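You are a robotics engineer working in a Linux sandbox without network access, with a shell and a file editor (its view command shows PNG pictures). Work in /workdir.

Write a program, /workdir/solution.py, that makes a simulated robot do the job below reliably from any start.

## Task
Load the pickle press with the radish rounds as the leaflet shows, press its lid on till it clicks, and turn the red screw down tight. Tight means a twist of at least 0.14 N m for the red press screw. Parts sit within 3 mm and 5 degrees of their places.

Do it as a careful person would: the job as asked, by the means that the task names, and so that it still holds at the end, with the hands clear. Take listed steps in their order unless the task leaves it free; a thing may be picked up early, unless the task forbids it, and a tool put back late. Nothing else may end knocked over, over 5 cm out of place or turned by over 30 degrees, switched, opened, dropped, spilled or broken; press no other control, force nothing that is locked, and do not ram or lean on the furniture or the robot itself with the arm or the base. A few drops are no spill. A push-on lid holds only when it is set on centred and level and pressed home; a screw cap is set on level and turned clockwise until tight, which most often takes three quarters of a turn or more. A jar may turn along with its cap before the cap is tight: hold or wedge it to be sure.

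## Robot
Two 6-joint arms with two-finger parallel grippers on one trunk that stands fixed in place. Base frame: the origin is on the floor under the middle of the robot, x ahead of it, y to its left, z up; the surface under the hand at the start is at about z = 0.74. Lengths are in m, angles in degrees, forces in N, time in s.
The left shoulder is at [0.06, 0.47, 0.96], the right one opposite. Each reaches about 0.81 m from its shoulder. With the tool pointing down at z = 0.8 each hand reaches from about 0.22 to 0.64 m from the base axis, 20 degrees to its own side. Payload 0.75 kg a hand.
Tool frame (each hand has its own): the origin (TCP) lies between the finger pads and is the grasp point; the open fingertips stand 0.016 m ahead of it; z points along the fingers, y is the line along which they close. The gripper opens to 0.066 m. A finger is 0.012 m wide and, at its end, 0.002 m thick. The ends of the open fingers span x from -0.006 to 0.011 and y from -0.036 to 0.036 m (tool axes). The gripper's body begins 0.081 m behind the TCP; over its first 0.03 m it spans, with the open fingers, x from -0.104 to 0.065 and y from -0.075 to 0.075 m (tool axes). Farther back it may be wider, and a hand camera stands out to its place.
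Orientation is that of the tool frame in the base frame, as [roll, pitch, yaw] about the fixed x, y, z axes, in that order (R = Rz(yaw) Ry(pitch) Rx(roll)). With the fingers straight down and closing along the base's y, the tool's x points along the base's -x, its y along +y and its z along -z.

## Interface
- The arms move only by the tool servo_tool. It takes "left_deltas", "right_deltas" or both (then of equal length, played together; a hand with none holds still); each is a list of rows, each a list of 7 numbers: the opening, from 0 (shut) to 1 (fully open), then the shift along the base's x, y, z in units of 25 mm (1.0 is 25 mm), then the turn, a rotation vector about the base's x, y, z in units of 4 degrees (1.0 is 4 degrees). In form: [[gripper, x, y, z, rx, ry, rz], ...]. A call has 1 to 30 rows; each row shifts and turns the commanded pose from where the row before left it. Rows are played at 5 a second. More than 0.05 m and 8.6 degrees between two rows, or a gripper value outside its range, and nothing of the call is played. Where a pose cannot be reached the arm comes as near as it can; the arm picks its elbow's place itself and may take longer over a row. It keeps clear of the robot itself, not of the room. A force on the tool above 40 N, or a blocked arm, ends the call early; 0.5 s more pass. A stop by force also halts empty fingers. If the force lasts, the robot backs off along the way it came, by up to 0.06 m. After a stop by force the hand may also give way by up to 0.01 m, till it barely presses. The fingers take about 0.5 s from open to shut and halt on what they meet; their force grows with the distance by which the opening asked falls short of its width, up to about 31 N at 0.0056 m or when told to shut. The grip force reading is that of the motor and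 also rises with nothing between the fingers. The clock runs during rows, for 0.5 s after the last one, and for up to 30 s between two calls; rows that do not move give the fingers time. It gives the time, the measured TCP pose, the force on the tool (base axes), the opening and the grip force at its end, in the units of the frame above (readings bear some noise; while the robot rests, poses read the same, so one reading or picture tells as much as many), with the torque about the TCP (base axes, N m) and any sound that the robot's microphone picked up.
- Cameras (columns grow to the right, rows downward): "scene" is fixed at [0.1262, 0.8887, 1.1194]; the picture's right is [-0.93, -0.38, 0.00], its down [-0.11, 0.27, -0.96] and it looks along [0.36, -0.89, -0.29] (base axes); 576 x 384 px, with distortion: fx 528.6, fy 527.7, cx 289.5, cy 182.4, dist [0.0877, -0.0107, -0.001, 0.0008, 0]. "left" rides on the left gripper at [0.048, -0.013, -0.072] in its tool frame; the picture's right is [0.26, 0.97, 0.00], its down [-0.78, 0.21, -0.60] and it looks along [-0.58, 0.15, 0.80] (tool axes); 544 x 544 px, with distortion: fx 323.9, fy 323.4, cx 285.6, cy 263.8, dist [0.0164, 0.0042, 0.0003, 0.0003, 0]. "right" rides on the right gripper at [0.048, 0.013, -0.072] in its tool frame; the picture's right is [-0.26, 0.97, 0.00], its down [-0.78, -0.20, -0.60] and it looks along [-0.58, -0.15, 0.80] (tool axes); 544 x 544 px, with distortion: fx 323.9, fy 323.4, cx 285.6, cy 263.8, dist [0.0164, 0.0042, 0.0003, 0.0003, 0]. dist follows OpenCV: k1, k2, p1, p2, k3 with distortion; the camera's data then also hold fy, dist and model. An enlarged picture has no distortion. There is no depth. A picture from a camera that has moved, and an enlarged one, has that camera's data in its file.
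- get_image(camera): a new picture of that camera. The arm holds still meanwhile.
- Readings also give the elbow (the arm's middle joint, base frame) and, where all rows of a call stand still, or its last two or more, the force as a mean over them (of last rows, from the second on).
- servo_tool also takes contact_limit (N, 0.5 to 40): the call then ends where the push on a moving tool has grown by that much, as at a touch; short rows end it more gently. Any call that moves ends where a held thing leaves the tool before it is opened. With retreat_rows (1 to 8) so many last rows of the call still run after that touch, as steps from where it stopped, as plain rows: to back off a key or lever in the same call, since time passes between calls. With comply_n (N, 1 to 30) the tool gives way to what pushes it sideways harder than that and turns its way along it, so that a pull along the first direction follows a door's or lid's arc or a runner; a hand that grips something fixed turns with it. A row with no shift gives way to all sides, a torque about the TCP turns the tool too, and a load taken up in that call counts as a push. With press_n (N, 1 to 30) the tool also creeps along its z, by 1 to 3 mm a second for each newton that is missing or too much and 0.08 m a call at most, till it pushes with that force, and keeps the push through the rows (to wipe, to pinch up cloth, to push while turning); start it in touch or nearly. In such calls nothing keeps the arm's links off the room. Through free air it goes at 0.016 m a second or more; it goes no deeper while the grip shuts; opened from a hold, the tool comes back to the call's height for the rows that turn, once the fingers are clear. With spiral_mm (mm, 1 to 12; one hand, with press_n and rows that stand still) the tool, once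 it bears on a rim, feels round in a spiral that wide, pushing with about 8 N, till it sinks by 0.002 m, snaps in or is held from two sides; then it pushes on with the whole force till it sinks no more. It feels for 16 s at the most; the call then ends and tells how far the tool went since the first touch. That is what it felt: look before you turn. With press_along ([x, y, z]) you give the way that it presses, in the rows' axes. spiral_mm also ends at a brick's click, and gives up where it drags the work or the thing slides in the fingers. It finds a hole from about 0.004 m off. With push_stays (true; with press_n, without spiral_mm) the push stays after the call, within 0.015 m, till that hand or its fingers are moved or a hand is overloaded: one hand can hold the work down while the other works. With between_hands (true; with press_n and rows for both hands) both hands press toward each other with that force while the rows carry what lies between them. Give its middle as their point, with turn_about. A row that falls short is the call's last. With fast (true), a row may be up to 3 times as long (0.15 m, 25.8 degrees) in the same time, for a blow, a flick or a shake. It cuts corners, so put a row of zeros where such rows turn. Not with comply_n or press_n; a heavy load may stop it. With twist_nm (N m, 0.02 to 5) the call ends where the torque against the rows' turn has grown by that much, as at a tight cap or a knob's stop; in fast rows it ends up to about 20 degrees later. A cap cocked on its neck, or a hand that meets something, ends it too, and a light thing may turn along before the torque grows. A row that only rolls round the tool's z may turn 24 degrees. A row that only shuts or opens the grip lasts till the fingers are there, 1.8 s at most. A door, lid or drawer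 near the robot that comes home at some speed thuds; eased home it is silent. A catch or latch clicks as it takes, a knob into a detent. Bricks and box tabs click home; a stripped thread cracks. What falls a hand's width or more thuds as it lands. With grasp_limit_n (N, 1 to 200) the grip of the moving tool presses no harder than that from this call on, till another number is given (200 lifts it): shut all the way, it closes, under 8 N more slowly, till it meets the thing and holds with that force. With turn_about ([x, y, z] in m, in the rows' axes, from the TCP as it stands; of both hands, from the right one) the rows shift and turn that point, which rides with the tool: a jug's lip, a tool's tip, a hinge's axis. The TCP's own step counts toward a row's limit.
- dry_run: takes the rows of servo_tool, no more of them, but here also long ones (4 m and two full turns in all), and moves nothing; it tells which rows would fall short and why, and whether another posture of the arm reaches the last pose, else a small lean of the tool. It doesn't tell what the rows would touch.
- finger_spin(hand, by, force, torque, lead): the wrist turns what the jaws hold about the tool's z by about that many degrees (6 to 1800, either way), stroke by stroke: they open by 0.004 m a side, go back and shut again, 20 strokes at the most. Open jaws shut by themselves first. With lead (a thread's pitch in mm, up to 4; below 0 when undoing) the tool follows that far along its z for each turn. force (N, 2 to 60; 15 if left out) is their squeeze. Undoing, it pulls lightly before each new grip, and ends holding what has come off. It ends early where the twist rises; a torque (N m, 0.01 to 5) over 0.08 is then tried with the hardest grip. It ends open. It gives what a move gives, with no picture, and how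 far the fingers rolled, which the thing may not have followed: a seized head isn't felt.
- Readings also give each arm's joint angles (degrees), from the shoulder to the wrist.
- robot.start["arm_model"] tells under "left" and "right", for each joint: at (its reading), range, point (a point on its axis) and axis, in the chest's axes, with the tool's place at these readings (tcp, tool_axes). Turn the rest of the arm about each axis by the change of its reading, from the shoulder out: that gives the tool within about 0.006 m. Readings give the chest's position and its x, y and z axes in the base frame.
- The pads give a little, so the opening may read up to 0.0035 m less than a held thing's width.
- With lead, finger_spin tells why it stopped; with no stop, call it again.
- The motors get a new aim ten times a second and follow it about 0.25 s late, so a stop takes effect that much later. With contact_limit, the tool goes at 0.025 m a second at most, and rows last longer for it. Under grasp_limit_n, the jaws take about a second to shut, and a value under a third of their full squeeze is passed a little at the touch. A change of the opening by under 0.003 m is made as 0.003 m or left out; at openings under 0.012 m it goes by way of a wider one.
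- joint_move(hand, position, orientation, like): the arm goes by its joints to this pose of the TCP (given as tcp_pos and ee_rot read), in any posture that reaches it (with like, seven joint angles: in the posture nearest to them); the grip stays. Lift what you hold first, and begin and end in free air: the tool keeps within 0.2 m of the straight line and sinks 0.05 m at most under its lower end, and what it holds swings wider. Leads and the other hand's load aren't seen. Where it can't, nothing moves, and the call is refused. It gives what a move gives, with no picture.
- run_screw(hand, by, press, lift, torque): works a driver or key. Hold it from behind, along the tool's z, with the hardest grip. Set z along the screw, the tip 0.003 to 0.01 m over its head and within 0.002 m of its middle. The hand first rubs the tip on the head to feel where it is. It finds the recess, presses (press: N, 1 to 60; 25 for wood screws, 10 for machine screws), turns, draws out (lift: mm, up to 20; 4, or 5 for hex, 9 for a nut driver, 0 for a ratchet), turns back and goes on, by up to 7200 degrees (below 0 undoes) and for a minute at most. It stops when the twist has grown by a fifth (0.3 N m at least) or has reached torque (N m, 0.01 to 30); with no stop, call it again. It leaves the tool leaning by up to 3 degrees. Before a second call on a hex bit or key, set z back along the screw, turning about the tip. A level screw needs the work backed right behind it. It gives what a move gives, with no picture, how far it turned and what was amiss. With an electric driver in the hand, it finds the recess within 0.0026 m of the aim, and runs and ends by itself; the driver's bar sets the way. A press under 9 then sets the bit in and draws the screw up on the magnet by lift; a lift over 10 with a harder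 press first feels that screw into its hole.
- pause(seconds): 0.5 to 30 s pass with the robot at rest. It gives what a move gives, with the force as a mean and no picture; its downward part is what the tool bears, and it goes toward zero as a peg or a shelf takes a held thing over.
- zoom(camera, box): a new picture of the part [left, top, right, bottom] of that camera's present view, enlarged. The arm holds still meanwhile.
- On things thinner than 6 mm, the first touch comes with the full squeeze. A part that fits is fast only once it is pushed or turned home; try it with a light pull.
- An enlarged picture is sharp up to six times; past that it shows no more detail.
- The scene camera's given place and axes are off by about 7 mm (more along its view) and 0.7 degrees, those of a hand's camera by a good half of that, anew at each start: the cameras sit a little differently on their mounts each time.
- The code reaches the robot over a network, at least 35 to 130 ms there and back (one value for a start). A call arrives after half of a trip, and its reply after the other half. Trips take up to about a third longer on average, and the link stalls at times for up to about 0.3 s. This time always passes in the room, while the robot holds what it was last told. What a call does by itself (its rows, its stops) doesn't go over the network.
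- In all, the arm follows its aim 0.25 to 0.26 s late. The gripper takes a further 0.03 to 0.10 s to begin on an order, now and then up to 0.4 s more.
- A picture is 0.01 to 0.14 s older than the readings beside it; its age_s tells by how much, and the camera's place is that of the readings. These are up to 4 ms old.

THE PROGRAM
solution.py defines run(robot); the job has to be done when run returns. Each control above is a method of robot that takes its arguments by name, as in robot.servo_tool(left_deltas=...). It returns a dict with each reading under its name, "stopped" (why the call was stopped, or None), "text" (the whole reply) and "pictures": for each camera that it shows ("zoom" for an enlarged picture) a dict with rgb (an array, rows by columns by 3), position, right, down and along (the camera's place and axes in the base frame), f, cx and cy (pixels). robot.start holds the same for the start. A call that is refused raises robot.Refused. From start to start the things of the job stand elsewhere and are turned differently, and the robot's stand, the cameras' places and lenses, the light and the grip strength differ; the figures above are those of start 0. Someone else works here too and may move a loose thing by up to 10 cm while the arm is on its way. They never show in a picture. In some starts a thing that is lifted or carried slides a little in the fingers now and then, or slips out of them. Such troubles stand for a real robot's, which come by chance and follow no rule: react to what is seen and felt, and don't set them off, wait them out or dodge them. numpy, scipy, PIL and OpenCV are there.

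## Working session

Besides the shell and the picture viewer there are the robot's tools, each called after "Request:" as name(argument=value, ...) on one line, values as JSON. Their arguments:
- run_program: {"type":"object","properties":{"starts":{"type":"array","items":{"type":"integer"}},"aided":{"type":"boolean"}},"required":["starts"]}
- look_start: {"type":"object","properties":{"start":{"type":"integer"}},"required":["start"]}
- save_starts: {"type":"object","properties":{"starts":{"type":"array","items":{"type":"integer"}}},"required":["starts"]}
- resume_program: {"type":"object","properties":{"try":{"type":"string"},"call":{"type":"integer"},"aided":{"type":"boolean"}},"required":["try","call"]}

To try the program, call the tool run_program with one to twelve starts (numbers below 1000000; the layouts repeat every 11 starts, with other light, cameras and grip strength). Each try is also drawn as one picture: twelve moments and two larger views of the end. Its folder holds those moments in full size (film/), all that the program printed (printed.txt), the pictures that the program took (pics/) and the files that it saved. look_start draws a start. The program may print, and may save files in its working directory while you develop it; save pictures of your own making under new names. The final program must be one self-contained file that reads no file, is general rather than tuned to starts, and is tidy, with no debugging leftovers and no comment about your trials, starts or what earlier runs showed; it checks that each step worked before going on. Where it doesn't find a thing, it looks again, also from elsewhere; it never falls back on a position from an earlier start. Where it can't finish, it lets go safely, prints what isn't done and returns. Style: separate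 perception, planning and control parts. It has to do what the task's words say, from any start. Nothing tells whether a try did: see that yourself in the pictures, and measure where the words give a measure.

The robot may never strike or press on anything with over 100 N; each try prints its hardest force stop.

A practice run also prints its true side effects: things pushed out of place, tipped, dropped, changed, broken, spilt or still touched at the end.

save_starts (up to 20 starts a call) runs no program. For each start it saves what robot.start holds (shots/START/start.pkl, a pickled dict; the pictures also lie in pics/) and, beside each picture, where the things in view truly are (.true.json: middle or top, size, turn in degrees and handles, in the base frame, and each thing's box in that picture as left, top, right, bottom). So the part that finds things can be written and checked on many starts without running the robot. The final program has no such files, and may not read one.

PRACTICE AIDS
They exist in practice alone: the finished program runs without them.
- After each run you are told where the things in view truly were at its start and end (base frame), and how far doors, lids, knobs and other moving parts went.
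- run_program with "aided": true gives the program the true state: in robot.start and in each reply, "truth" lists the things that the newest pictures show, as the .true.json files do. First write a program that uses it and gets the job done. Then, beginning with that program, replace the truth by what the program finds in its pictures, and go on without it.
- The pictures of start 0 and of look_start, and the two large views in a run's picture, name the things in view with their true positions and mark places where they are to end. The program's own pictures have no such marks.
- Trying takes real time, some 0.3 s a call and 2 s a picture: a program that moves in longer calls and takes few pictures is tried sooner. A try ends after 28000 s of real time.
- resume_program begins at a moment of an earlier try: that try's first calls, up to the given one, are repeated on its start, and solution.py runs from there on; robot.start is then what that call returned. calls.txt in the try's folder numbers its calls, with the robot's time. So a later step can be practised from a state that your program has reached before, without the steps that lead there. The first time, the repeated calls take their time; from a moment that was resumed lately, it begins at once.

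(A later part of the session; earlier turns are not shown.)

```bash
cd /workdir; cat src/h_job.py src/i_steps.py
```

```text
# ----------------------------------------------------------------------------
# Control, part 2: looking, taking and setting down
# ----------------------------------------------------------------------------
class Worker:
    """The two arms and their cameras, with the skills that every step needs."""
    SURVEY = [(0.24, 0.17), (0.36, 0.06), (0.46, 0.17)]
    WIDER_SURVEY = [(0.22, 0.02), (0.24, 0.31), (0.38, 0.31), (0.52, 0.31), (0.38, 0.17)]
    PARTS = ("lid", "plate", "rack", "tub", *RADISHES, "screw")
    HEAPED = np.array([0, 12, 28, 43, 58, 71]) * MM
    SIDES = np.array([(18, 0), (28, 45), (28, -45)]) * DEG
    SLID, PUSHED = sigmas(4, 8), sigmas((5, 5, 0), (0, 0, 4))

    def __init__(self, robot):
        self.world = World({hand: Chain(robot.start["arm_model"][hand],
                                        robot.start["chest position"]) for hand in HANDS})
        self.arms = {hand: Arm(robot, self.world, hand) for hand in HANDS}
        self.eyes = Eyes(robot, self.world)
        self.planner = Planner(self.world)
        self.losses = collections.Counter()

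    def overhead(self, hand, x, y, tilt=0.0):
        """A pose high over the table, y to the hand's own side."""
        side = np.sign(self.world.chains[hand].shoulder[1])
        return tool_pose([x, side * y, TABLE + 0.27], 0.0, tilt)

    def travel(self, hand, target):
        arm = self.arms[hand]
        path = self.planner.route(hand, arm.angles, target)
        if self.planner.gap(hand, path) < ARM_ROOM:
            self.park(other(hand))
        arm.follow(path)

    def park(self, hand):
        arm = self.arms[hand]
        arm.follow(self.planner.route(hand, arm.angles, self.overhead(hand, 0.27, 0.42, 30 * DEG)))

    def look(self, hand, names=None, around=None, loose=None):
        """Take a picture and track the parts in it; tell which were seen, missed or hidden.

        A held part may have slid a little, and so may the loose one.
        """
        view = self.eyes.view(hand, around)
        return {name: view.retrack(name, self.SLID)
                if name == loose or self.world.parent[name] in HANDS else view.track(name)
                for name in names or self.world.uncovered()}

    def calibrate(self):
        for hand in HANDS:
            self.arms[hand].opening = 30 * MM
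            self.park(hand)
        for hand in HANDS:
            if not self.eyes.view(hand).fingers():
                self.travel(hand, self.overhead(hand, 0.36, 0.36, 45 * DEG))
                if not self.eyes.view(hand).fingers():
                    raise Unfinished(f"the {hand} camera doesn't show its fingers")
            self.arms[hand].opening = Gripper.OPEN

    def missing(self):
        return [name for name in self.PARTS if name not in self.world.value]

    def search(self, hand, target, levels=(0.0,)):
        """Look from there, and search the picture for the parts that are missing."""
        self.arms[hand].opening = Gripper.OPEN
        self.travel(hand, target)
        view = self.eyes.view(hand)
        for name in self.world.uncovered():
            view.track(name)
        for _, group in itertools.groupby(self.missing(), kind_of):
            for name in group:
                if not view.find(name, levels):
                    break

    def survey(self, levels=(0.0,)):
        """Look over the table until every part has been found."""
        free = [hand for hand in HANDS if not self.world.held(hand)]
        for places in (self.SURVEY, self.WIDER_SURVEY):
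            for hand, place in itertools.product(free, places):
                if self.missing() or places is self.SURVEY and len(levels) == 1:
                    self.search(hand, self.overhead(hand, *place), levels)
        if self.missing():
            raise Unfinished(f"can't find the {', '.join(self.missing())}")

    def nearest_free(self, point):
        return sorted((hand for hand in HANDS if not self.world.held(hand)),
                      key=lambda hand: np.linalg.norm(point - self.world.chains[hand].shoulder))

    def relocate(self, name):
        """Find a part again: near its old place first, then anywhere, also on top of others.

        Each time that a part is lost, it is looked at from another side.
        """
        places = np.r_[self.world.frame(name)[:2, 3], TABLE], self.world.frame("tub")[:3, 3]
        side = self.SIDES[self.losses[name] % len(self.SIDES)]
        self.losses[name] += 1
        self.world.forget(name)
        for place, distance in zip(places, (0.33, 0.25)):
            for hand in self.nearest_free(place):
                self.search(hand, self.planner.viewpoint(hand, place, distance, *side), self.HEAPED)
                if not self.missing():
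                    return
        self.survey(self.HEAPED)

    def relocate_tub(self):
        """Find the tub again, by its lid once that is on; what it holds has gone with it."""
        world, before = self.world, self.world.frame("tub")
        inside = {name: world.value[name] for name in world.parts() if world.parent[name] == "tub"}
        sign, level = ("lid", LEVELS["lid"]) if "lid" in inside else ("tub", 0.0)
        world.forget("tub")
        for hand, slant in itertools.product(self.nearest_free(before[:3, 3]), (18, 35, 5)):
            self.arms[hand].opening = Gripper.OPEN
            self.travel(hand, self.planner.viewpoint(hand, before[:3, 3], 0.36, slant * DEG))
            if self.eyes.view(hand).find(sign, [level]):
                found = world.frame(sign)
                turn = wrap(yaw_of(found) - yaw_of(before), np.pi / 2)
                world.set("tub", pose([*found[:2, 3], TABLE], rz(turn) @ before[:3, :3]),
                          sigmas((2, 2, 0.15), (0.08, 0.08, 1)))
                for name, T in inside.items():
                    world.set(name, T, sigmas(0.7, 0.7), "tub")
                self.look(hand)
                return
        raise Unfinished("can't find the tub any more")

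    def watch(self, hand, names):
        """Let the other hand's camera see the tub and what is done there."""
        arm = self.arms[other(hand)]
        post = self.planner.lookout(arm.hand, carry(self.world.frame("tub"), RIM * UP))
        if np.linalg.norm(offset(post, arm.pose)[:3]) > 0.02:
            arm.opening = Gripper.OPEN
            arm.follow(self.planner.route(arm.hand, arm.angles, post))
        return self.look(arm.hand, names, around=names[0])

    def hover(self, hand, target):
        """Go to a pose over the tub, and make sure that the tub is there; target tells the pose."""
        world = self.world
        sign = "lid" if world.lidded() else "tub"
        for _ in range(3):
            self.travel(hand, target())
            world.loosen("tub", sigmas((1, 1, 0), (0, 0, 0.7)))
            if world.held(hand):
                world.loosen(world.held(hand), sigmas(0.7, 1.5))
            if self.look(hand)[sign] or self.watch(hand, [sign])[sign]:
                return
            world.loosen("tub", self.PUSHED)
            if not self.watch(hand, [sign])[sign]:
                self.park(hand)
                self.relocate_tub()
        raise Unfinished("the tub doesn't stay in sight")

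    def inspect(self, hand, names):
        """Look into the tub from above, with the nearer hand if none is named."""
        hand = hand or self.nearest_free(self.world.frame("tub")[:3, 3])[0]
        self.arms[hand].opening = Gripper.OPEN
        self.hover(hand, lambda: self.planner.viewpoint(
            hand, carry(self.world.frame("tub"), 0.03 * UP), 0.22, 15 * DEG))
        return self.look(hand, names)

    def grip(self, name, transfer):
        """Come down on a part, looking at it twice, and shut the fingers."""
        world, hand, grip = self.world, transfer.hand, transfer.grip
        arm = self.arms[hand]

        def target():
            return world.frame(name) @ transfer.grasp

        arm.opening = min((grip.width + 14) * MM, Gripper.OPEN)
        self.travel(hand, raised(target(), 0.05))
        world.loosen(name, sigmas((1.5, 1.5, 0), (0, 0, 0 if name in RADISHES else 1.5)))
        if not self.look(hand, loose=name)[name]:
            raise Setback(f"the {name} is not where it was")
        arm.glide(raised(target(), 0.03), raised(target(), 0.008))
        if self.look(hand, [name], loose=name)[name] is False:
            raise Setback(f"the {name} is not between the fingers")
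        arm.settle(target(), across=1.5 * MM)
        if arm.reached(target(), 4 * MM):
            arm.shut(grip.force)
        if arm.opening or abs(arm.width / MM - grip.width + 1.5) > 1.5 + 0.15 * grip.width:
            raise Setback(f"the fingers couldn't close on the {name}")

    def take(self, name, transfer):
        """Grip a part and lift it."""
        world, hand, grip = self.world, transfer.hand, transfer.grip
        arm = self.arms[hand]
        if not np.isfinite(transfer.cost):
            raise Setback(f"no hand can bring the {name} to its place")
        try:
            self.grip(name, transfer)
        except Setback:
            self.planner.blocked.append(world.frame(name) @ transfer.grasp)
            raise
        if grip.kind in ("rack", "plate", "lid") and world.frame(name)[2, 3] < TABLE + 2 * MM:
            self.planner.vacant.append(world.frame(name)[:2, 3])
        world.attach(name, hand)
        world.loosen(name, sigmas(1.5, 3))
        arm.glide(raised(arm.pose, 0.04))
        self.look(hand, [name])

    def release(self, hand, name, grip, parent):
        arm = self.arms[hand]
        self.world.attach(name, parent)
        arm.open(arm.gripped + (1.3 + 2 * grip.gap) * MM)
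        arm.glide(raised(arm.pose, 0.06))

    def put_down(self, hand, grip, stop=None):
        """Set the held part down at a stop on its way."""
        world, arm, name = self.world, self.arms[hand], self.world.held(hand)
        seat = self.planner.rest(hand, name, grip, stop)
        self.travel(hand, raised(seat @ world.frame(hand, name), 0.03))
        self.look(hand)
        seat = self.planner.rest(hand, name, grip, seat if name == "screw" else stop)
        tool = seat @ world.frame(hand, name)
        if np.linalg.norm(offset(raised(tool, 0.03), arm.pose)[:3]) > 0.01:
            self.travel(hand, raised(tool, 0.03))
        arm.glide(raised(tool, 0.008), tool, free=False)
        self.release(hand, name, grip, None)
        world.loosen(name, sigmas(2, 4))
        if not self.look(hand, [name], loose=name)[name]:
            self.relocate(name)

    def set_aside(self, name, transfer):
        self.take(name, transfer)
        self.put_down(transfer.hand, transfer.grip, transfer.stop)

    def fetch(self, name, goal):
        """Get the part into a hand, in a grip that suits its goal in the tub."""
        for _ in range(5):
            transfer = self.planner.transfer(
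                name, self.planner.arriving(name, self.world.frame("tub") @ goal))
            if transfer.stop is None:
                self.take(name, transfer)
                return transfer
            self.set_aside(name, transfer)
        raise Unfinished(f"the {name} doesn't come to lie so that it can be taken")

    def seat(self, name, transfer, goal):
        """The held part's pose in the tub that suits its grip."""
        tub = self.world.frame("tub")
        cost, seat = self.planner.seat(transfer.hand, name, transfer.grip, tub @ goal)
        if not np.isfinite(cost):
            raise Setback(f"the {name} sits badly in the fingers")
        return inverse(tub) @ seat

    def let_go(self):
        """Put down what the hands hold, open them and lift them clear."""
        for hand, arm in self.arms.items():
            name = self.world.held(hand)
            if arm.push:
                arm.bear_down(arm.pose, 0.0)
            if name:
                self.put_down(hand, GRIPS[kind_of(name)]._replace(width=arm.width / MM + 1.5))
            elif arm.pose[2, 3] < TABLE + 0.14:
                arm.open(max(arm.width + 6 * MM, arm.opening))
                arm.glide(raised(arm.pose, 0.06), free=False)
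# ----------------------------------------------------------------------------
# Control, part 3: the steps of the job
# ----------------------------------------------------------------------------
class Job(Worker):
    """The leaflet's steps, each with its check."""
    DROP, LANDED = 5 * MM, sigmas((2.5, 2.5, 0.5), (1, 1, 0.1))
    FUNNELS = {"rack": (8 * DEG, -1.3 * MM), "plate": (8 * DEG, -0.3 * MM),
               "lid": (4 * DEG, -1.3 * MM)}
    # Twists (N m): the most while the screw runs free, the least that counts, and the aim.
    FREE_TWIST, FIRM_TWIST, TIGHT_TWIST = 0.12, 0.2, 0.32
    # The fingers close on the knob slowly (N), since a jerk of the tub shifts the rounds in it.
    GENTLY = (2, 6, 200)

    def steps(self):
        return [("find the parts", self.prepare),
                ("put the rack in", lambda: self.repeat(self.insert, "rack")),
                ("lay the radish rounds on it", self.load_rounds),
                ("put the plate on them", lambda: self.repeat(self.cover_rounds, "plate")),
                ("see that the screw stays in reach", lambda: self.repeat(self.lay_out, "screw")),
                ("set the lid on", lambda: self.repeat(self.insert, "lid")),
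                ("press the lid on", lambda: self.repeat(self.press_lid, "lid")),
                ("stand the screw in the lid", lambda: self.repeat(self.stand_screw, "screw")),
                ("turn the screw tight", lambda: self.repeat(self.tighten, "screw"))]

    def prepare(self):
        self.calibrate()
        self.survey()

    def repeat(self, step, name, *arguments):
        """Try a step; after a setback, let go, find the part again and try anew."""
        for _ in range(6):
            try:
                return step(name, *arguments)
            except Setback as setback:
                print(f"{setback}; trying again")
                self.recover(name)
        raise Unfinished(f"too much went wrong with the {name}")

    def recover(self, name):
        for _ in range(3):
            try:
                self.let_go()
                if name not in self.world.value:
                    self.survey(self.HEAPED)
                elif self.world.parent[name] is None:
                    self.relocate(name)
                return
            except Setback as setback:
                print(f"{setback}; trying again")

    def insert(self, name):
        """Lower one of the square parts into the tub's mouth."""
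        world = self.world
        turn = yaw_of(world.frame(name, "tub"))
        goal = pose(LEVELS[name] * UP, rz(turn - wrap(turn, np.pi / 2)))
        transfer = self.fetch(name, goal)
        hand, arm = transfer.hand, self.arms[transfer.hand]
        seat = self.seat(name, transfer, goal)

        def way():
            tub = world.frame("tub")
            poses = funnel(tub @ seat, tub, arm.chain.bearing(tub[:3, 3]), *self.FUNNELS[name])
            return [T @ world.frame(hand, name) for T in poses]

        for _ in range(3):
            self.hover(hand, lambda: raised(way()[0], 0.025))
            self.watch(hand, ["tub", name])
            arm.glide(way()[0])
            self.watch(hand, ["tub", name])
            self.look(hand, [name, "tub"])
            arm.glide(way()[1], step=3 * MM, free=False)
            arm.glide(*way()[2:5], step=2 * MM, free=False)
            if arm.reached(way()[4], 4 * MM):
                arm.glide(way()[5], step=3 * MM, free=False)
                world.loosen(name, sigmas(1, 2))
                self.look(hand, [name])
                if self.rests(name, seat, 3.5 * MM, 3 * DEG):
                    break
            arm.glide(raised(arm.pose, 0.02), free=False)
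        else:
            raise Setback(f"the {name} doesn't go into the tub")
        self.release(hand, name, transfer.grip, "tub")
        world.set(name, seat, sigmas((0.3, 0.3, 1) if name == "lid" else 1, 1), "tub")
        world.loosen("tub", self.PUSHED / 2)
        if self.inspect(hand, [name])[name] is False or not self.rests(name, seat, 3 * MM, 3 * DEG):
            world.attach(name, None)
            raise Setback(f"the {name} doesn't lie level in the tub")

    def rests(self, name, seat, slack, tilt):
        """Whether the part is level and as deep in the tub as its seat."""
        T = self.world.frame(name, "tub")
        return abs(T[2, 3] - seat[2, 3]) < slack and tilt_of(T) < tilt

    def place_of(self, quarter):
        """A round's place in the tub; it goes mostly by the rack, which has a little play there."""
        return pose([*(quarter + 0.6 * self.world.value["rack"][:2, 3]), LEVELS["radish"]])

    def free_quarters(self, name=None):
        """The quarters that hold no round, or only the named one."""
        taken = [self.world.frame(part, "tub")[:2, 3] for part in RADISHES
                 if part != name and self.world.parent[part] == "tub"]
        return [q for q in QUARTERS if all(np.linalg.norm(q - t) > 20 * MM for t in taken)]

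    def load_rounds(self):
        world, rounds = self.world, list(RADISHES)
        while rounds:
            quarters = self.free_quarters()
            index, quarter = self.planner.next_round(rounds, [
                world.frame("tub") @ raised(self.place_of(q), self.DROP) for q in quarters])
            self.repeat(self.lay_round, rounds.pop(index), quarters[quarter])

    def cover_rounds(self, name):
        """Put the plate on the rounds, once all four are seen to be in place."""
        world = self.world
        if np.abs(world.frame(name, "tub")[:2, 3]).max() < INSIDE + 30 * MM:
            self.set_aside(name, self.planner.transfer(name, self.planner.arriving(
                name, raised(world.frame("tub"), LEVELS[name])), straight=False))
        for part in RADISHES:
            world.loosen(part, sigmas((1.5, 1.5, 0), 0))
        for part, seen in self.inspect(None, RADISHES).items():
            if not (seen and self.in_place(part, 1.7 * MM)):
                self.repeat(self.lay_round, part, self.quarter_of(part))
        self.insert(name)

    def lay_round(self, name, quarter):
        """Bring a round to the quarter, unless it is down in the tub, and straighten it there."""
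        world = self.world
        if world.parent[name] is None and self.fallen_in(name):
            world.attach(name, "tub")
        elif world.parent[name] is None:
            self.bring_round(name, raised(self.place_of(quarter), self.DROP))
            world.set(name, self.place_of(quarter), self.LANDED, "tub")
        for slack in np.linspace(1.2, 2.4, 7) * MM:
            if not self.inspect(None, [name])[name]:
                world.attach(name, None)
                raise Setback(f"the {name} doesn't lie flat in its quarter")
            if self.in_place(name, slack):
                return
            place = self.place_of(self.quarter_of(name))
            flat = self.rests(name, place, 3 * MM, 6 * DEG)
            self.drag(name, place)
            if not flat:
                world.set(name, place, self.LANDED, "tub")
        raise Setback(f"the {name} is still off its place")

    def bring_round(self, name, goal):
        world, transfer = self.world, self.fetch(name, goal)
        hand, arm = transfer.hand, self.arms[transfer.hand]

        def tool(height):
            return raised(world.frame("tub") @ seat @ world.frame(hand, name), height)

        seat = self.seat(name, transfer, goal)
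        self.hover(hand, lambda: tool(0.07))
        seat = self.seat(name, transfer, goal)
        arm.glide(tool(0.05), tool(0.022))
        self.look(hand)
        arm.glide(tool(0.012), tool(0.0), step=3 * MM)
        world.loosen(name, sigmas(0.7, 2))
        self.look(hand)
        arm.settle(tool(0.0), across=0.8 * MM)
        self.release(hand, name, transfer.grip, "tub")

    def fallen_in(self, name):
        """Whether a round lies in the tub, where the fingers can't get round it."""
        T = self.world.frame(name, "tub")
        if np.abs(T[:2, 3]).max() > INSIDE or self.world.upset(name):
            return False
        return T[2, 3] < 25 * MM or self.planner.taking(
            name, GRIPS["radish"], self.world.frame(name)).min() > 8

    def quarter_of(self, name):
        """The free quarter that a round in the tub lies in, or leans into."""
        T = self.world.frame(name, "tub")
        toward = T[:2, 3] + 30 * MM * T[:2, 2]
        return min(self.free_quarters(name), key=lambda quarter: np.linalg.norm(quarter - toward))

    def in_place(self, name, slack):
        """Whether a round lies flat and that near to its place."""
        place = self.place_of(self.quarter_of(name))
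        miss = np.linalg.norm(offset(self.world.frame(name, "tub"), place)[:2])
        return miss < slack and self.rests(name, place, 3 * MM, 6 * DEG)

    def drag(self, name, place):
        """Slide a round to its place, with the fingertips resting on its top.

        The hand's aim leads it more and more, until the round is seen to follow.
        """
        world, width = self.world, 14 * MM
        inward = world.frame("tub")[:3, :2] @ unit(-place[:2, 3]) @ world.frame(name)[:3, :2]
        hand, tool = self.planner.pointing(
            carry(world.frame(name), np.r_[5 * inward, 22] * MM), width, name)
        arm, tool = self.arms[hand], inverse(world.frame("tub")) @ tool
        arm.opening = width
        self.hover(hand, lambda: raised(world.frame("tub") @ tool, 0.05))
        arm.glide(raised(world.frame("tub") @ tool, 0.005))
        arm.glide(world.frame("tub") @ tool, free=False)
        arm.bear_down(arm.pose, 4.0)
        aim, touch = arm.pose, world.frame(hand, name)
        for _ in range(20):
            world.loosen(name, sigmas((1.5, 1.5, 0), 0))
            self.look(hand)
            miss = offset(world.frame("tub") @ place, world.frame(name))[:2]
            slip = offset(world.frame(hand, name), touch)[:2]
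            if np.linalg.norm(miss) < 0.7 * MM or np.linalg.norm(slip) > 8 * MM:
                break
            here = arm.pose
            lead = max(offset(aim, here)[:2] @ unit(miss), 0) + 0.6 * min(np.hypot(*miss), 3 * MM)
            aim = shifted(here, min(lead, 7 * MM) * unit(miss))
            arm.glide(aim, free=False)
            world.value[name] = shifted(
                world.value[name], offset(arm.pose, here)[:2] @ world.frame("tub")[:2, :2])
        arm.bear_down(arm.pose, 0.0)
        arm.glide(raised(arm.pose, 0.05))
        world.loosen(name, sigmas((1.5, 1.5, 0), 0))

    def lay_out(self, name):
        transfer = self.planner.early_transfer()
        if transfer:
            self.set_aside(name, transfer)

    def press_lid(self, name):
        """Press beside the lid's boss with both fingertips, harder and harder, till it clicks."""
        world, width = self.world, 52 * MM
        hand, tool = self.planner.pointing(carry(world.frame(name), 11.9 * MM * UP), width, name)
        arm, tool = self.arms[hand], inverse(world.frame("tub")) @ tool
        arm.opening = width
        self.hover(hand, lambda: raised(world.frame("tub") @ tool, 0.035))
        tool = world.frame("tub") @ tool
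        arm.settle(raised(tool, 0.003))
        arm.heard = None
        for force in range(12, 45, 4):
            if arm.bear_down(tool, force) or arm.heard:
                break
        clicked = arm.heard
        arm.bear_down(tool, 0.0)
        arm.glide(raised(tool, 0.04))
        if not clicked:
            raise Setback("the lid didn't click")

    def screw_pose(self, height):
        return pose([*self.world.frame("lid", "tub")[:2, 3], height])

    def stand_screw(self, name):
        """Set the screw into the lid's hole, where it stands on its thread."""
        world, goal = self.world, self.screw_pose(LEVELS[name])
        transfer = self.fetch(name, goal)
        hand, arm = transfer.hand, self.arms[transfer.hand]

        def tool(height):
            return raised(world.frame("tub") @ seat @ world.frame(hand, name), height)

        for _ in range(3):
            seat = self.seat(name, transfer, goal)
            self.hover(hand, lambda: tool(0.053))
            seat = self.seat(name, transfer, self.screw_pose(LEVELS[name]))
            arm.glide(tool(0.032))
            self.watch(hand, [name, "lid"])
            self.look(hand)
            arm.settle(tool(0.031))
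            arm.glide(tool(0.019), step=2 * MM, free=False)
            if arm.reached(tool(0.019), 3.5 * MM):
                arm.glide(tool(0.001), step=3 * MM, free=False)
                world.loosen(name, sigmas(1, 3))
                self.look(hand, [name])
                if self.rests(name, seat, 5 * MM, 6 * DEG):
                    break
            arm.glide(raised(arm.pose, 0.03), free=False)
        else:
            raise Setback("the screw doesn't go into the lid")
        self.release(hand, name, transfer.grip, "tub")
        world.set(name, self.screw_pose(LEVELS[name]) @ pose(rotation=rz(yaw_of(
            world.frame(name, "tub")))), sigmas((0.4, 0.4, 1), (0.7, 0.7, 6)), "tub")
        if not self.inspect(hand, [name])[name]:
            world.attach(name, None)
            raise Setback("the screw doesn't stand in the lid")

    def tighten(self, name):
        """Turn the screw down stroke by stroke, looking at it and at the lid after each.

        It is tight when it resists and is seen to be home. If it seems a little
        short of that, it has to resist again in a new grip.
        """
        world = self.world
        hand = self.planner.turning_hand()
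        if hand is None:
            raise Unfinished("no hand can turn the screw")
        arm, resisted = self.arms[hand], 0

        def grasp():
            return self.planner.knob_grasp(hand)

        def to_go():
            return world.frame(name, "lid")[2, 3] - SCREW_HOME

        arm.opening = Gripper.OPEN
        self.hover(hand, lambda: raised(grasp(), 0.025))
        for _ in range(16):
            arm.glide(raised(grasp(), 0.002))
            arm.settle(grasp())
            for force in self.GENTLY:
                arm.shut(force)
            if abs(arm.width - 45 * MM) > 4 * MM:
                raise Setback("the fingers didn't close on the screw's knob")
            start = arm.angles[5]
            twist = self.stroke(arm, far=to_go() > 1.9 * MM)
            resisted = resisted + 1 if twist > self.FIRM_TWIST else 0
            turned = arm.angles[5] - start
            arm.bear_down(arm.pose, 0.0)
            arm.open(Gripper.OPEN)
            world.value[name] = world.value[name] @ pose(-turned / 2 / np.pi * PITCH * UP,
                                                         rz(-turned))
            world.loosen(name, sigmas((0, 0, 0.5), (0, 0, 5)))
            world.loosen("tub", sigmas((2, 2, 0), (0, 0, 3)))
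            arm.glide(raised(arm.pose, 0.012))
            arm.roll(-(arm.angles[5] + 130 * DEG), 7.5 * DEG)
            if not all(self.look(hand, ["lid", name], loose=name).values()):
                raise Setback("the screw or the lid is not where it was")
            if resisted and to_go() < min(resisted, 3) * 0.5 * MM:
                return
        raise Unfinished("the screw doesn't get tight")

    def stroke(self, arm, far):
        """Turn the gripped knob, briskly while it runs free and far from home, else by steps.

        Bearing down on the knob keeps the tub from turning along, but the
        fingers slide off if the push nears their squeeze. Tells the twist with
        which the knob resisted in the end: none if the wrist's stroke ran out.
        """
        push, pace, twists = 0.65 * arm.squeeze, (7 if far else 2.5) * DEG, [0.0]

        def going():
            return (arm.width > arm.gripped - 1.5 * MM and arm.angles[5] < 150 * DEG
                    and twists[-1] < self.TIGHT_TWIST)

        while going() and len(twists) < 36:
            arm.bear_down(arm.pose, push)
            for _ in range(4):
                if going():
                    more = min(self.TIGHT_TWIST + 0.07 - arm.twist, 0.28)
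                    arm.roll(more / arm.ROLL_STIFFNESS, DEG)
                    if far and len(twists) <= 4:
                        arm.idling.append(arm.torque)
                    twists.append(arm.twist if going() else 0.0)
            while going() and len(twists) < 16 and arm.twist < self.FREE_TWIST:
                if arm.roll(min(155 * DEG - arm.angles[5], 14 * pace), pace, twist_nm=0.1):
                    break
        return max(twists[-4:]) if arm.angles[5] < 150 * DEG else 0.0


def run(robot):
    job = Job(robot)
    steps = job.steps()
    try:
        while steps:
            steps[0][1]()
            steps.pop(0)
    except (Unfinished, Setback, robot.Refused) as trouble:
        print(f"Stopped: {trouble}. Not done: {'; '.join(title for title, _ in steps)}.")
    else:
        print("The press is loaded, its lid has clicked and the screw is tight.")
    try:
        job.let_go()
        for hand in HANDS:
            job.park(hand)
    except (Unfinished, Setback, robot.Refused) as trouble:
        print(f"The hands may not be clear: {trouble}.")
```

```bash
cd /workdir; cat src/0_head.py src/e_world.py src/d_search.py; cat dev/t11.py; cat dev/mk.py dev/full.py
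```

```text
"""Load the pickle press, press its lid on and turn the red screw down tight.

The order is the leaflet's: drain rack, four radish rounds, pressure plate,
lid, screw. The file has four parts:

  models      the shapes of the parts, of the gripper and of the arms
  perception  shapes are fitted to the edges in the hand cameras' pictures; a
              Kalman filter turns the fits into the poses of the parts and
              into the errors of the arms' readings
  planning    grasps, viewpoints and paths that are in reach and in free air
  control     the arms' soft joints, and the steps of the job with their checks

Lengths are in metres and angles in radians; poses are 4 x 4 matrices.
"""
import collections
import functools
import itertools

import cv2
import numpy as np
from scipy import ndimage
from scipy.spatial import cKDTree
from scipy.spatial.transform import Rotation


class Setback(Exception):
    """A step went wrong in a way that another try may mend."""


class Unfinished(Exception):
    """The job can't go on."""


# ----------------------------------------------------------------------------
# Perception, part 3: the estimate of where everything is
# ----------------------------------------------------------------------------
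class World:
    """A Kalman filter over the parts' poses, the cameras' mounts and the joints' errors.

    Each frame is kept relative to its parent: the room (None), a hand or the
    tub. A hand's frame follows from its joints' readings, their lasting offsets
    and their play, which is new after each move.
    """
    PLAY = np.array([0.07, 0.08, 0.10, 0.12, 0.12, 0.20]) * DEG

    def __init__(self, chains):
        self.chains = chains
        self.value, self.slot, self.parent, self.angles, self.width = {}, {}, {}, {}, {}
        self.covariance = np.zeros((0, 0))
        for hand in HANDS:
            self.angles[hand] = np.zeros(6)
            self.set((hand, "offset"), np.zeros(6), np.full(6, 2.2 * DEG))
            self.set((hand, "play"), np.zeros(6), self.PLAY)

    def set(self, key, value, sigma, parent=None):
        """Start a frame afresh, unrelated to all else."""
        if key not in self.slot:
            self.slot[key] = len(self.covariance) + np.arange(6)
            self.covariance = np.pad(self.covariance, (0, 6))
        slot = self.slot[key]
        self.covariance[slot], self.covariance[:, slot] = 0, 0
        self.covariance[slot, slot] = np.square(sigma)
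        self.value[key], self.parent[key] = value, parent

    def forget(self, name):
        for child in [key for key, parent in self.parent.items() if parent == name]:
            self.forget(child)
        del self.value[name], self.parent[name]

    def parts(self):
        return [name for name in SHAPES if name in self.value]

    def lidded(self):
        return self.parent.get("lid") == "tub"

    def uncovered(self):
        """The parts that are worth looking at: not the tub and its load once the lid is on."""
        return [name for name in self.parts() if name in ("lid", "screw") or not self.lidded()]

    def upset(self, name):
        return tilt_of(self.frame(name)) > 50 * DEG

    def held(self, hand):
        return next((name for name in self.parts() if self.parent[name] == hand), None)

    def error(self, hand):
        """What must be added to a hand's joint readings."""
        return self.value[hand, "offset"] + self.value[hand, "play"]

    def frame(self, name, seen_from=None):
        if seen_from is not None:
            return inverse(self.frame(seen_from)) @ self.frame(name)
        if name in HANDS:
            return self.chains[name].forward(self.angles[name] + self.error(name))
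        parent = self.parent[name]
        return self.value[name] if parent is None else self.frame(parent) @ self.value[name]

    def _keys(self, name):
        if name is None:
            return []
        if name in HANDS:
            return [(name, "offset"), (name, "play")]
        return [name] + self._keys(self.parent[name])

    def _stepped(self, key, step):
        value = self.value[key]
        return value + step if value.ndim == 1 else nudged(value, step)

    def _slopes(self, name, seen_from):
        """How the relative pose changes with the state."""
        here = self.frame(name, seen_from)
        slopes = np.zeros((6, len(self.covariance)))
        for key in set(self._keys(name)) ^ set(self._keys(seen_from)):
            value = self.value[key]
            for column, step in zip(self.slot[key], 1e-6 * np.eye(6)):
                self.value[key] = self._stepped(key, step)
                slopes[:, column] = offset(self.frame(name, seen_from), here) / 1e-6
                self.value[key] = value
        return slopes

    def spread(self, name, seen_from=None):
        """Covariance of the relative pose."""
        slopes = self._slopes(name, seen_from)
        return slopes @ self.covariance @ slopes.T

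    def moved(self, hand, angles):
        """Take new joint readings: the farther a joint went, the less its old play counts."""
        kept = np.exp(-np.maximum(np.abs(angles - self.angles[hand]) - 0.03 * DEG, 0) / (3 * DEG))
        slot = self.slot[hand, "play"]
        self.covariance[slot] *= kept[:, None]
        self.covariance[:, slot] *= kept
        self.covariance[slot, slot] += (1 - kept ** 2) * self.PLAY ** 2
        self.value[hand, "play"] = kept * self.value[hand, "play"]
        self.angles[hand] = angles

    def loosen(self, name, sigma, axes=np.eye(3)):
        """The part may have shifted on its parent by so much along the given axes."""
        root = np.kron(np.eye(2), axes) * sigma
        self.covariance[np.ix_(self.slot[name], self.slot[name])] += root @ root.T

    def attach(self, name, parent):
        """From now on the part moves with that parent."""
        slot, slopes = self.slot[name], self._slopes(name, parent)
        self.value[name], self.parent[name] = self.frame(name, parent), parent
        self.covariance[slot] = slopes @ self.covariance
        self.covariance[:, slot] = self.covariance @ slopes.T

    def measure(self, name, seen_from, T, information, pull=np.zeros(6)):
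        """Take in normal equations for the relative pose, set up at T."""
        start, step = dict(self.value), np.zeros(len(self.covariance))
        for _ in range(2):
            slopes = self._slopes(name, seen_from)
            miss = offset(self.frame(name, seen_from), T) - slopes @ step
            cross = self.covariance @ slopes.T
            gain = cross @ np.linalg.inv(np.eye(6) + information @ slopes @ cross)
            step = gain @ (pull - information @ miss)
            self.value = dict(start)
            self.value = {key: self._stepped(key, step[self.slot[key]]) for key in start}
        self.covariance -= gain @ information @ cross.T
        self.covariance = (self.covariance + self.covariance.T) / 2
# ----------------------------------------------------------------------------
# Perception, part 2: where in a picture a part may be
# ----------------------------------------------------------------------------
CELL = 2 * MM
CELLS = np.stack(np.meshgrid(np.arange(0.12, 0.76, CELL), np.arange(-0.46, 0.46, CELL)), -1)

# The outlines by which a part is spotted: colour, height and polygon, in millimetres.
MARKS = {"lid": [("teal", 12, oblong(58, 58))],
         "plate": [("yellow", 5, oblong(52.7, 52.7))],
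         "rack": [("white", 7, oblong(53, 53))],
         "tub": [("clear", 66, rounded(58, 58, 8)), ("clear", 3, rounded(58, 58, 8))],
         "radish": [("pink", 25, circle(14.4)), ("green", 23, circle(19.6))],
         "upset radish": [("green", 22, circle(17))],
         "screw": [("red", 22, circle(19))]}
BLOBS = ("upset radish", "screw")
# Other things resemble the parts in outline: so much of this mix must be in a part's colour.
PURITY = {"lid": ("teal", (-1.0, 0.5, 0.5), 0.09), "plate": ("yellow", (1.0, 0.0, -1.0), 0.04),
          "screw": ("red", (0.9, -1.1, 0.0), 0.2)}


def top_view(picture, camera, height):
    """The picture as it falls on a level plane over the table, and the cells that it shows."""
    points = carry(inverse(camera), np.dstack([CELLS, np.full(CELLS.shape[:2], TABLE + height)]))
    pixels = picture.project(points).astype(np.float32)
    shown = cv2.remap(picture.open, pixels, None, cv2.INTER_NEAREST) > 0
    return picture.colour_at(pixels), shown & (points[..., 2] > 0.02)


def stencil(outline, yaw):
    """Two kernels that hold the inward normals along a turned outline."""
    half = int(np.linalg.norm(outline, axis=1).max() * MM / CELL) + 4
    area = np.zeros((2 * half + 1,) * 2, np.uint8)
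    corners = (outline * MM / CELL) @ rz(yaw)[:2, :2].T + half
    cv2.fillPoly(area, [np.rint(corners * 16).astype(np.int32)], 255, cv2.LINE_AA, 4)
    normals = np.array(np.gradient(area.astype(np.float32)))
    return normals / np.linalg.norm(normals, axis=0).sum()


def spots(picture, camera, kind, level):
    """The likeliest places and turns of such a part at that level, the best first."""
    yaws = [0.0] if kind in ("radish", *BLOBS) else np.arange(-45, 45, 6) * DEG
    blur, faint = (3.0, 8.0) if kind in BLOBS else (1.3, 4.0)
    scores = np.zeros((len(yaws), *CELLS.shape[:2]), np.float32)
    for colour, height, outline in MARKS[kind]:
        view, shown = top_view(picture, camera, level + height * MM)
        tint = cv2.GaussianBlur(view @ np.float32(CONTRAST[colour]), (0, 0), blur)
        slope = np.array(np.gradient(tint))
        slope *= shown / np.hypot(np.linalg.norm(slope, axis=0), faint)
        for score, yaw in zip(scores, yaws):
            for field, kernel in zip(slope, stencil(outline, yaw)):
                score += cv2.filter2D(field, -1, kernel, borderType=cv2.BORDER_CONSTANT)
    best = scores.max(0) / len(MARKS[kind])
    rows, columns = np.nonzero((best == ndimage.maximum_filter(best, 15)) & (best > 0.22))
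    order = np.argsort(-best[rows, columns])[:6]
    return [(CELLS[r, c], yaws[scores[:, r, c].argmax()], best[r, c])
            for r, c in zip(rows[order], columns[order])]


def resting_poses(kind, place, yaw, level=0.0):
    """The ways in which a part may lie there, each with its standard deviations."""
    def at(height, rotation):
        return pose([*place, TABLE + level + height * MM], rotation)

    if kind == "screw":
        level_and_tipped = [rz(turn * DEG) @ rx(slant * DEG)
                            for slant in (90, 69) for turn in range(0, 360, 30)]
        knobs = [at(22, R) for R in level_and_tipped] + [
            at(7.6, rz(turn * DEG) @ rx(np.pi)) for turn in (0, 20, 40)]
        return [(T @ inverse(KNOB), sigmas((6, 6, 4), (4, 4, 12))) for T in knobs]
    if kind == "upset radish":
        middles = [at(19.6, rz(turn * DEG) @ rx(np.pi / 2)) for turn in range(0, 360, 30)]
        middles += [at(11, rot([*axis, 0]) @ rx(np.pi)) for axis in [(0, 0), *circle(20 * DEG, 4)]]
        return [(T @ pose(-11 * MM * UP), sigmas((6, 6, 4), (6, 6, 12))) for T in middles]
    if kind == "radish":
        tilts = [np.eye(3)] + [rot([*axis, 0]) for axis in circle(20 * DEG, 6)]
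        return [(at(25, tilt) @ pose([0, 0, -22 * MM]), sigmas((4, 4, 4), (6, 6, 0.1)))
                for tilt in tilts]
    sigma = sigmas(7, 6) if level else sigmas((4, 4, 0.15), (0.08, 0.08, 4))
    tilts = [(0, 0), *circle(20 * DEG, 8), *circle(40 * DEG, 4)] if level else [(0, 0)]
    return [(at(0, rz(yaw + turn) @ rot([*tilt, 0])), sigma) for tilt in tilts
            for turn in ((0, np.pi / 2) if kind == "rack" else (0,))]
# unseen layouts like the known ones: planner feasibility and clearance to the true clutter
exec(open('/workdir/dev/t10.py').read().split("if __name__=='__main__':\n    part")[0])
def layout(seed):
    rng=np.random.default_rng(seed)
    while True:
        L=rng.choice([1,1,1,1,3,3,0,0,9,7]); cl=clutter_of(L); sh=cl['cup'][0]-[.423,-.28]; w=world_of(1); pl=Planner(w)
        for n in list(w.parts()): w.forget(n)
        for n,c in (('tub',(.45,-.052)),('rack',(.3,-.05)),('plate',(.302,.1)),('lid',(.451,.103))):
            w.set(n,pose([*(c+sh+rng.uniform(-1,1,2)*[.011,.007 if n=='tub' else .017]),TABLE],rz(rng.normal()*(2 if n=='tub' else 7)*DEG)),sigmas(1,1))
        ok=True
        for n in rng.permutation([*RADISHES,'screw']):
            n=str(n); R=.024 if n!='screw' else .036
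            for _ in range(300):
                c=rng.uniform([.265,-.215],[.64,.125])+sh
                if all(np.linalg.norm(c-a)>r*MM+R for a,r,_ in cl.values()) and np.linalg.norm(pl.obstacles()[:,:2]-c,axis=1).min()>R+.011 and all(np.abs(w.frame(p)[:2,3]-c).max()>.06 for p in('tub','rack','plate','lid')): break
            else: ok=False
            if n=='screw':
                T=pose([*c,0],rz(rng.uniform(0,7)))@resting_poses('screw',(0,0),0)[0][0]; T[:2,3]+=c-carry(T,[0,0,-.0126])[:2]
            else: T=pose([*c,TABLE])
            if abs(c[1]-sh[1]+.175)<.02 and abs(c[0]-sh[0]-.4)<.13: T=raised(T,.008)
            w.set(n,T,sigmas(1,1)); ok&=min(np.linalg.norm(c-w.chains[h].shoulder[:2]) for h in HANDS)<.705
        if ok: return w,pl,cl,sh
def job(seed):
    w,pl,cl,sh=layout(seed); tub=w.frame('tub'); notes=[]; worst=0
    def check(n,t):
        nonlocal worst
        at='%s(%d,%d)'%(n[:3],*np.round((w.frame(n)[:2,3]-sh)*1000))
        if not np.isfinite(t.cost): notes.append('INF '+at); return False
        gap,m=touch(w,cl,n,t); worst=max(worst,t.cost)
        if gap<1: notes.append('touch %s %s %s %d'%(m,at,t.grip.kind,np.arccos(-(w.frame(n)@t.grasp)[2,2])/DEG))
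        return True
    def bring(n,goal,t=None):
        for _ in range(3):
            t=t or pl.transfer(n,pl.arriving(n,goal))
            if not check(n,t): break
            if kind_of(n) in('rack','plate','lid'): pl.vacant.append(w.frame(n)[:2,3])
            if t.stop is None: break
            w.value[n]=t.stop; t=None
        w.value[n]=goal
    turn=yaw_of(w.frame('rack','tub')); bring('rack',tub@pose(LEVELS['rack']*UP,rz(turn-wrap(turn,np.pi/2))))
    rounds,goals=list(RADISHES),[tub@pose([*q,LEVELS['radish']+.005]) for q in QUARTERS]
    while rounds:
        i,j=pl.next_round(rounds,goals); n=rounds.pop(i); bring(n,goals.pop(j)); w.value[n]=raised(w.value[n],-.005)
    bring('plate',raised(tub,LEVELS['plate'])); t=pl.early_transfer()
    if t and check('screw',t): w.value['screw']=t.stop
    bring('lid',raised(tub,LEVELS['lid'])); bring('screw',raised(tub,LEVELS['screw']))
    return notes,worst,sh
if __name__=='__main__':
    seeds=range(int(sys.argv[1]),int(sys.argv[2])) if sys.argv[1]!='-' else map(int,sys.argv[2:]); res=[]
    for s in seeds:
        notes,worst,sh=job(s); res.append((any('INF' in n for n in notes),any('touch' in n for n in notes),worst))
        if notes: print(s,sh,'%.0f'%worst,notes,flush=True)
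    res=np.array(res); print(len(res),'inf',res[:,0].mean(),'touch',res[:,1].mean(),'worst cost pct',np.percentile(res[:,2],[50,80,90,97]))
# usage: mk.py dev/eN.py [run_folder mark]  -> solution.py
import sys,glob,pickle,base64,zlib
src=[open(f).read().rstrip('\n')+'\n' for f in sorted(glob.glob('/workdir/src/*.py'))]
s='\n\n'.join(src)
if len(sys.argv)>1:
    blob=None
    if len(sys.argv)>3:
        m=pickle.load(open(sys.argv[2]+'/marks.pkl','rb'))[sys.argv[3]]; blob=base64.b64encode(zlib.compress(m)).decode(); print('resume at call',pickle.loads(m)['n'])
    s=s.replace('\ndef run(robot):','\ndef real_run(robot):')+'\n'+open('/workdir/dev/logged.py').read()+f'\nBLOB={blob!r}\n'+open(sys.argv[1]).read()
compile(s,'solution.py','exec')
open('/workdir/solution.py','w').write(s)
import builtins as _bi
def print(*a): P('PRINT',*a); _bi.print(str(a[0])[:60])
def _wrap(cls,name,after=None,before=None):
    f=getattr(cls,name)
    def g(self,*a,**k):
        if before: before(self,*a,**k)
        r=f(self,*a,**k)
        if after: after(self,r,*a,**k)
        return r
    setattr(cls,name,g)
def _n(): return f'[{_R[0].n}]'
_wrap(Worker,'take',before=lambda s,n,t:P(_n(),'TAKE',n,'%.1f'%t.cost,t.hand,t.grip.kind,'head',round(heading_of(t.grasp)/DEG),'vert',round(np.arccos(-(s.world.frame(n)@t.grasp)[2,2])/DEG),'stop' if t.stop is not None else ''),
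      after=lambda s,r,n,t:P(_n(),'  took',s.arms[t.hand].width,U(s.world.frame(t.hand,n),t.grasp)))
for _m in('relocate','relocate_tub','drag','put_down','survey','let_go'): _wrap(Worker if hasattr(Worker,_m) else Job,_m,before=lambda s,*a,_m=_m:P(_n(),_m.upper(),*[x for x in a if isinstance(x,str)][:1]))
_wrap(Arm,'reached',after=lambda arm,r,t,sl:P(_n(),'  follows',r,U(arm.pose,t)))
_wrap(Job,'rests',after=lambda s,r,n,seat,*a:P(_n(),'  rests',r,U(s.world.frame(n,'tub'),seat)))
_wrap(Worker,'inspect',after=lambda s,r,h,names:P(_n(),'  inspect',r,[U(s.world.frame(n,'tub')) for n in names]))
_wrap(Arm,'roll',after=lambda s,r,a,st,**k:k and P(_n(),'  roll',round(a/DEG),round(s.angles[5]/DEG),r,s.reply[s.hand+'_wrist_torque'][2],s.reply[s.hand+'_force'],'z %.1f'%(s.world.frame('screw','tub')[2,3]/MM),'tub',U(s.world.frame('tub'))[[0,1,5]]))
_wrap(Arm,'bear_down',after=lambda s,r,t,f:f and P(_n(),'  bear',f,r,s.reply[s.hand+'_force'],U(s.pose,t)[:3]))
_wrap(Job,'stroke',after=lambda s,r,arm,far:P(_n(),'  stroke',round(r,2),round(arm.angles[5]/DEG),arm.twist))
_wrap(Arm,'roll',after=lambda s,r,a,st,**k:st<2*DEG and P('      step %.1f %.2f'%(s.angles[5]/DEG,s.twist)))
_wrap(Job,'repeat',before=lambda s,step,n,*a:_R[0].mark(s,f'{step.__name__} {n}'))
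_st={}
def _rel(s,hand,name,grip,parent):
    if 'radish' in name and parent: w=s.world; _st[name]=(w.frame(name,'tub'),w.frame(hand,'tub'),hand)
def _ins(s,r,hand,names):
    n=names[0]
    if n in _st:
        T,H,hand=_st.pop(n); F=s.world.frame(n,'tub'); rack=s.world.frame('rack','tub')[:2,3]; q=np.sign(F[:2,3])*0.028+rack/2
        lean=tilt_of(T); d=unit(T[:2,2]); u=unit(H[:2,1]); u*=np.sign(u@d); v=unit(H[:2,0]-u*(u@H[:2,0])); mid=carry(T,[0,0,0.012])
        low=carry(T,ring(circle(19.2),0)*MM)[:,2].min()-LEVELS['radish']
        P('RAD',hand,' '.join('%.1f'%x for x in [lean/DEG,np.arcsin(d@v)/DEG,np.arcsin(H[:2,2]@v)/DEG,low/MM,*[a@b/MM for a in(mid[:2]-q,F[:2,3]-q) for b in(u,v)],np.sign(v@q),np.linalg.norm(rack)/MM]),r[n])
_wrap(Worker,'release',before=_rel); _wrap(Worker,'inspect',after=_ins)
def resume(R,first):
    Worker.losses=collections.Counter()
    job=R.restore(Job,BLOB); [vars(a).setdefault('idling',[0.15]) for a in job.arms.values()]; steps=job.steps()[first:]
    try:
        for t,f in steps: f()
    finally: P('END',R.n)
    job.let_go()
    for h in HANDS: job.park(h)
def experiment(R):
    try: real_run(R)
    finally: P('END',R.n)
_wrap(Worker,'look',after=lambda s,r,*a,**k:_R[0].log[-1].update(est={n:(s.world.frame(n),s.world.parent[n]) for n in s.world.parts()},seen=r))
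```

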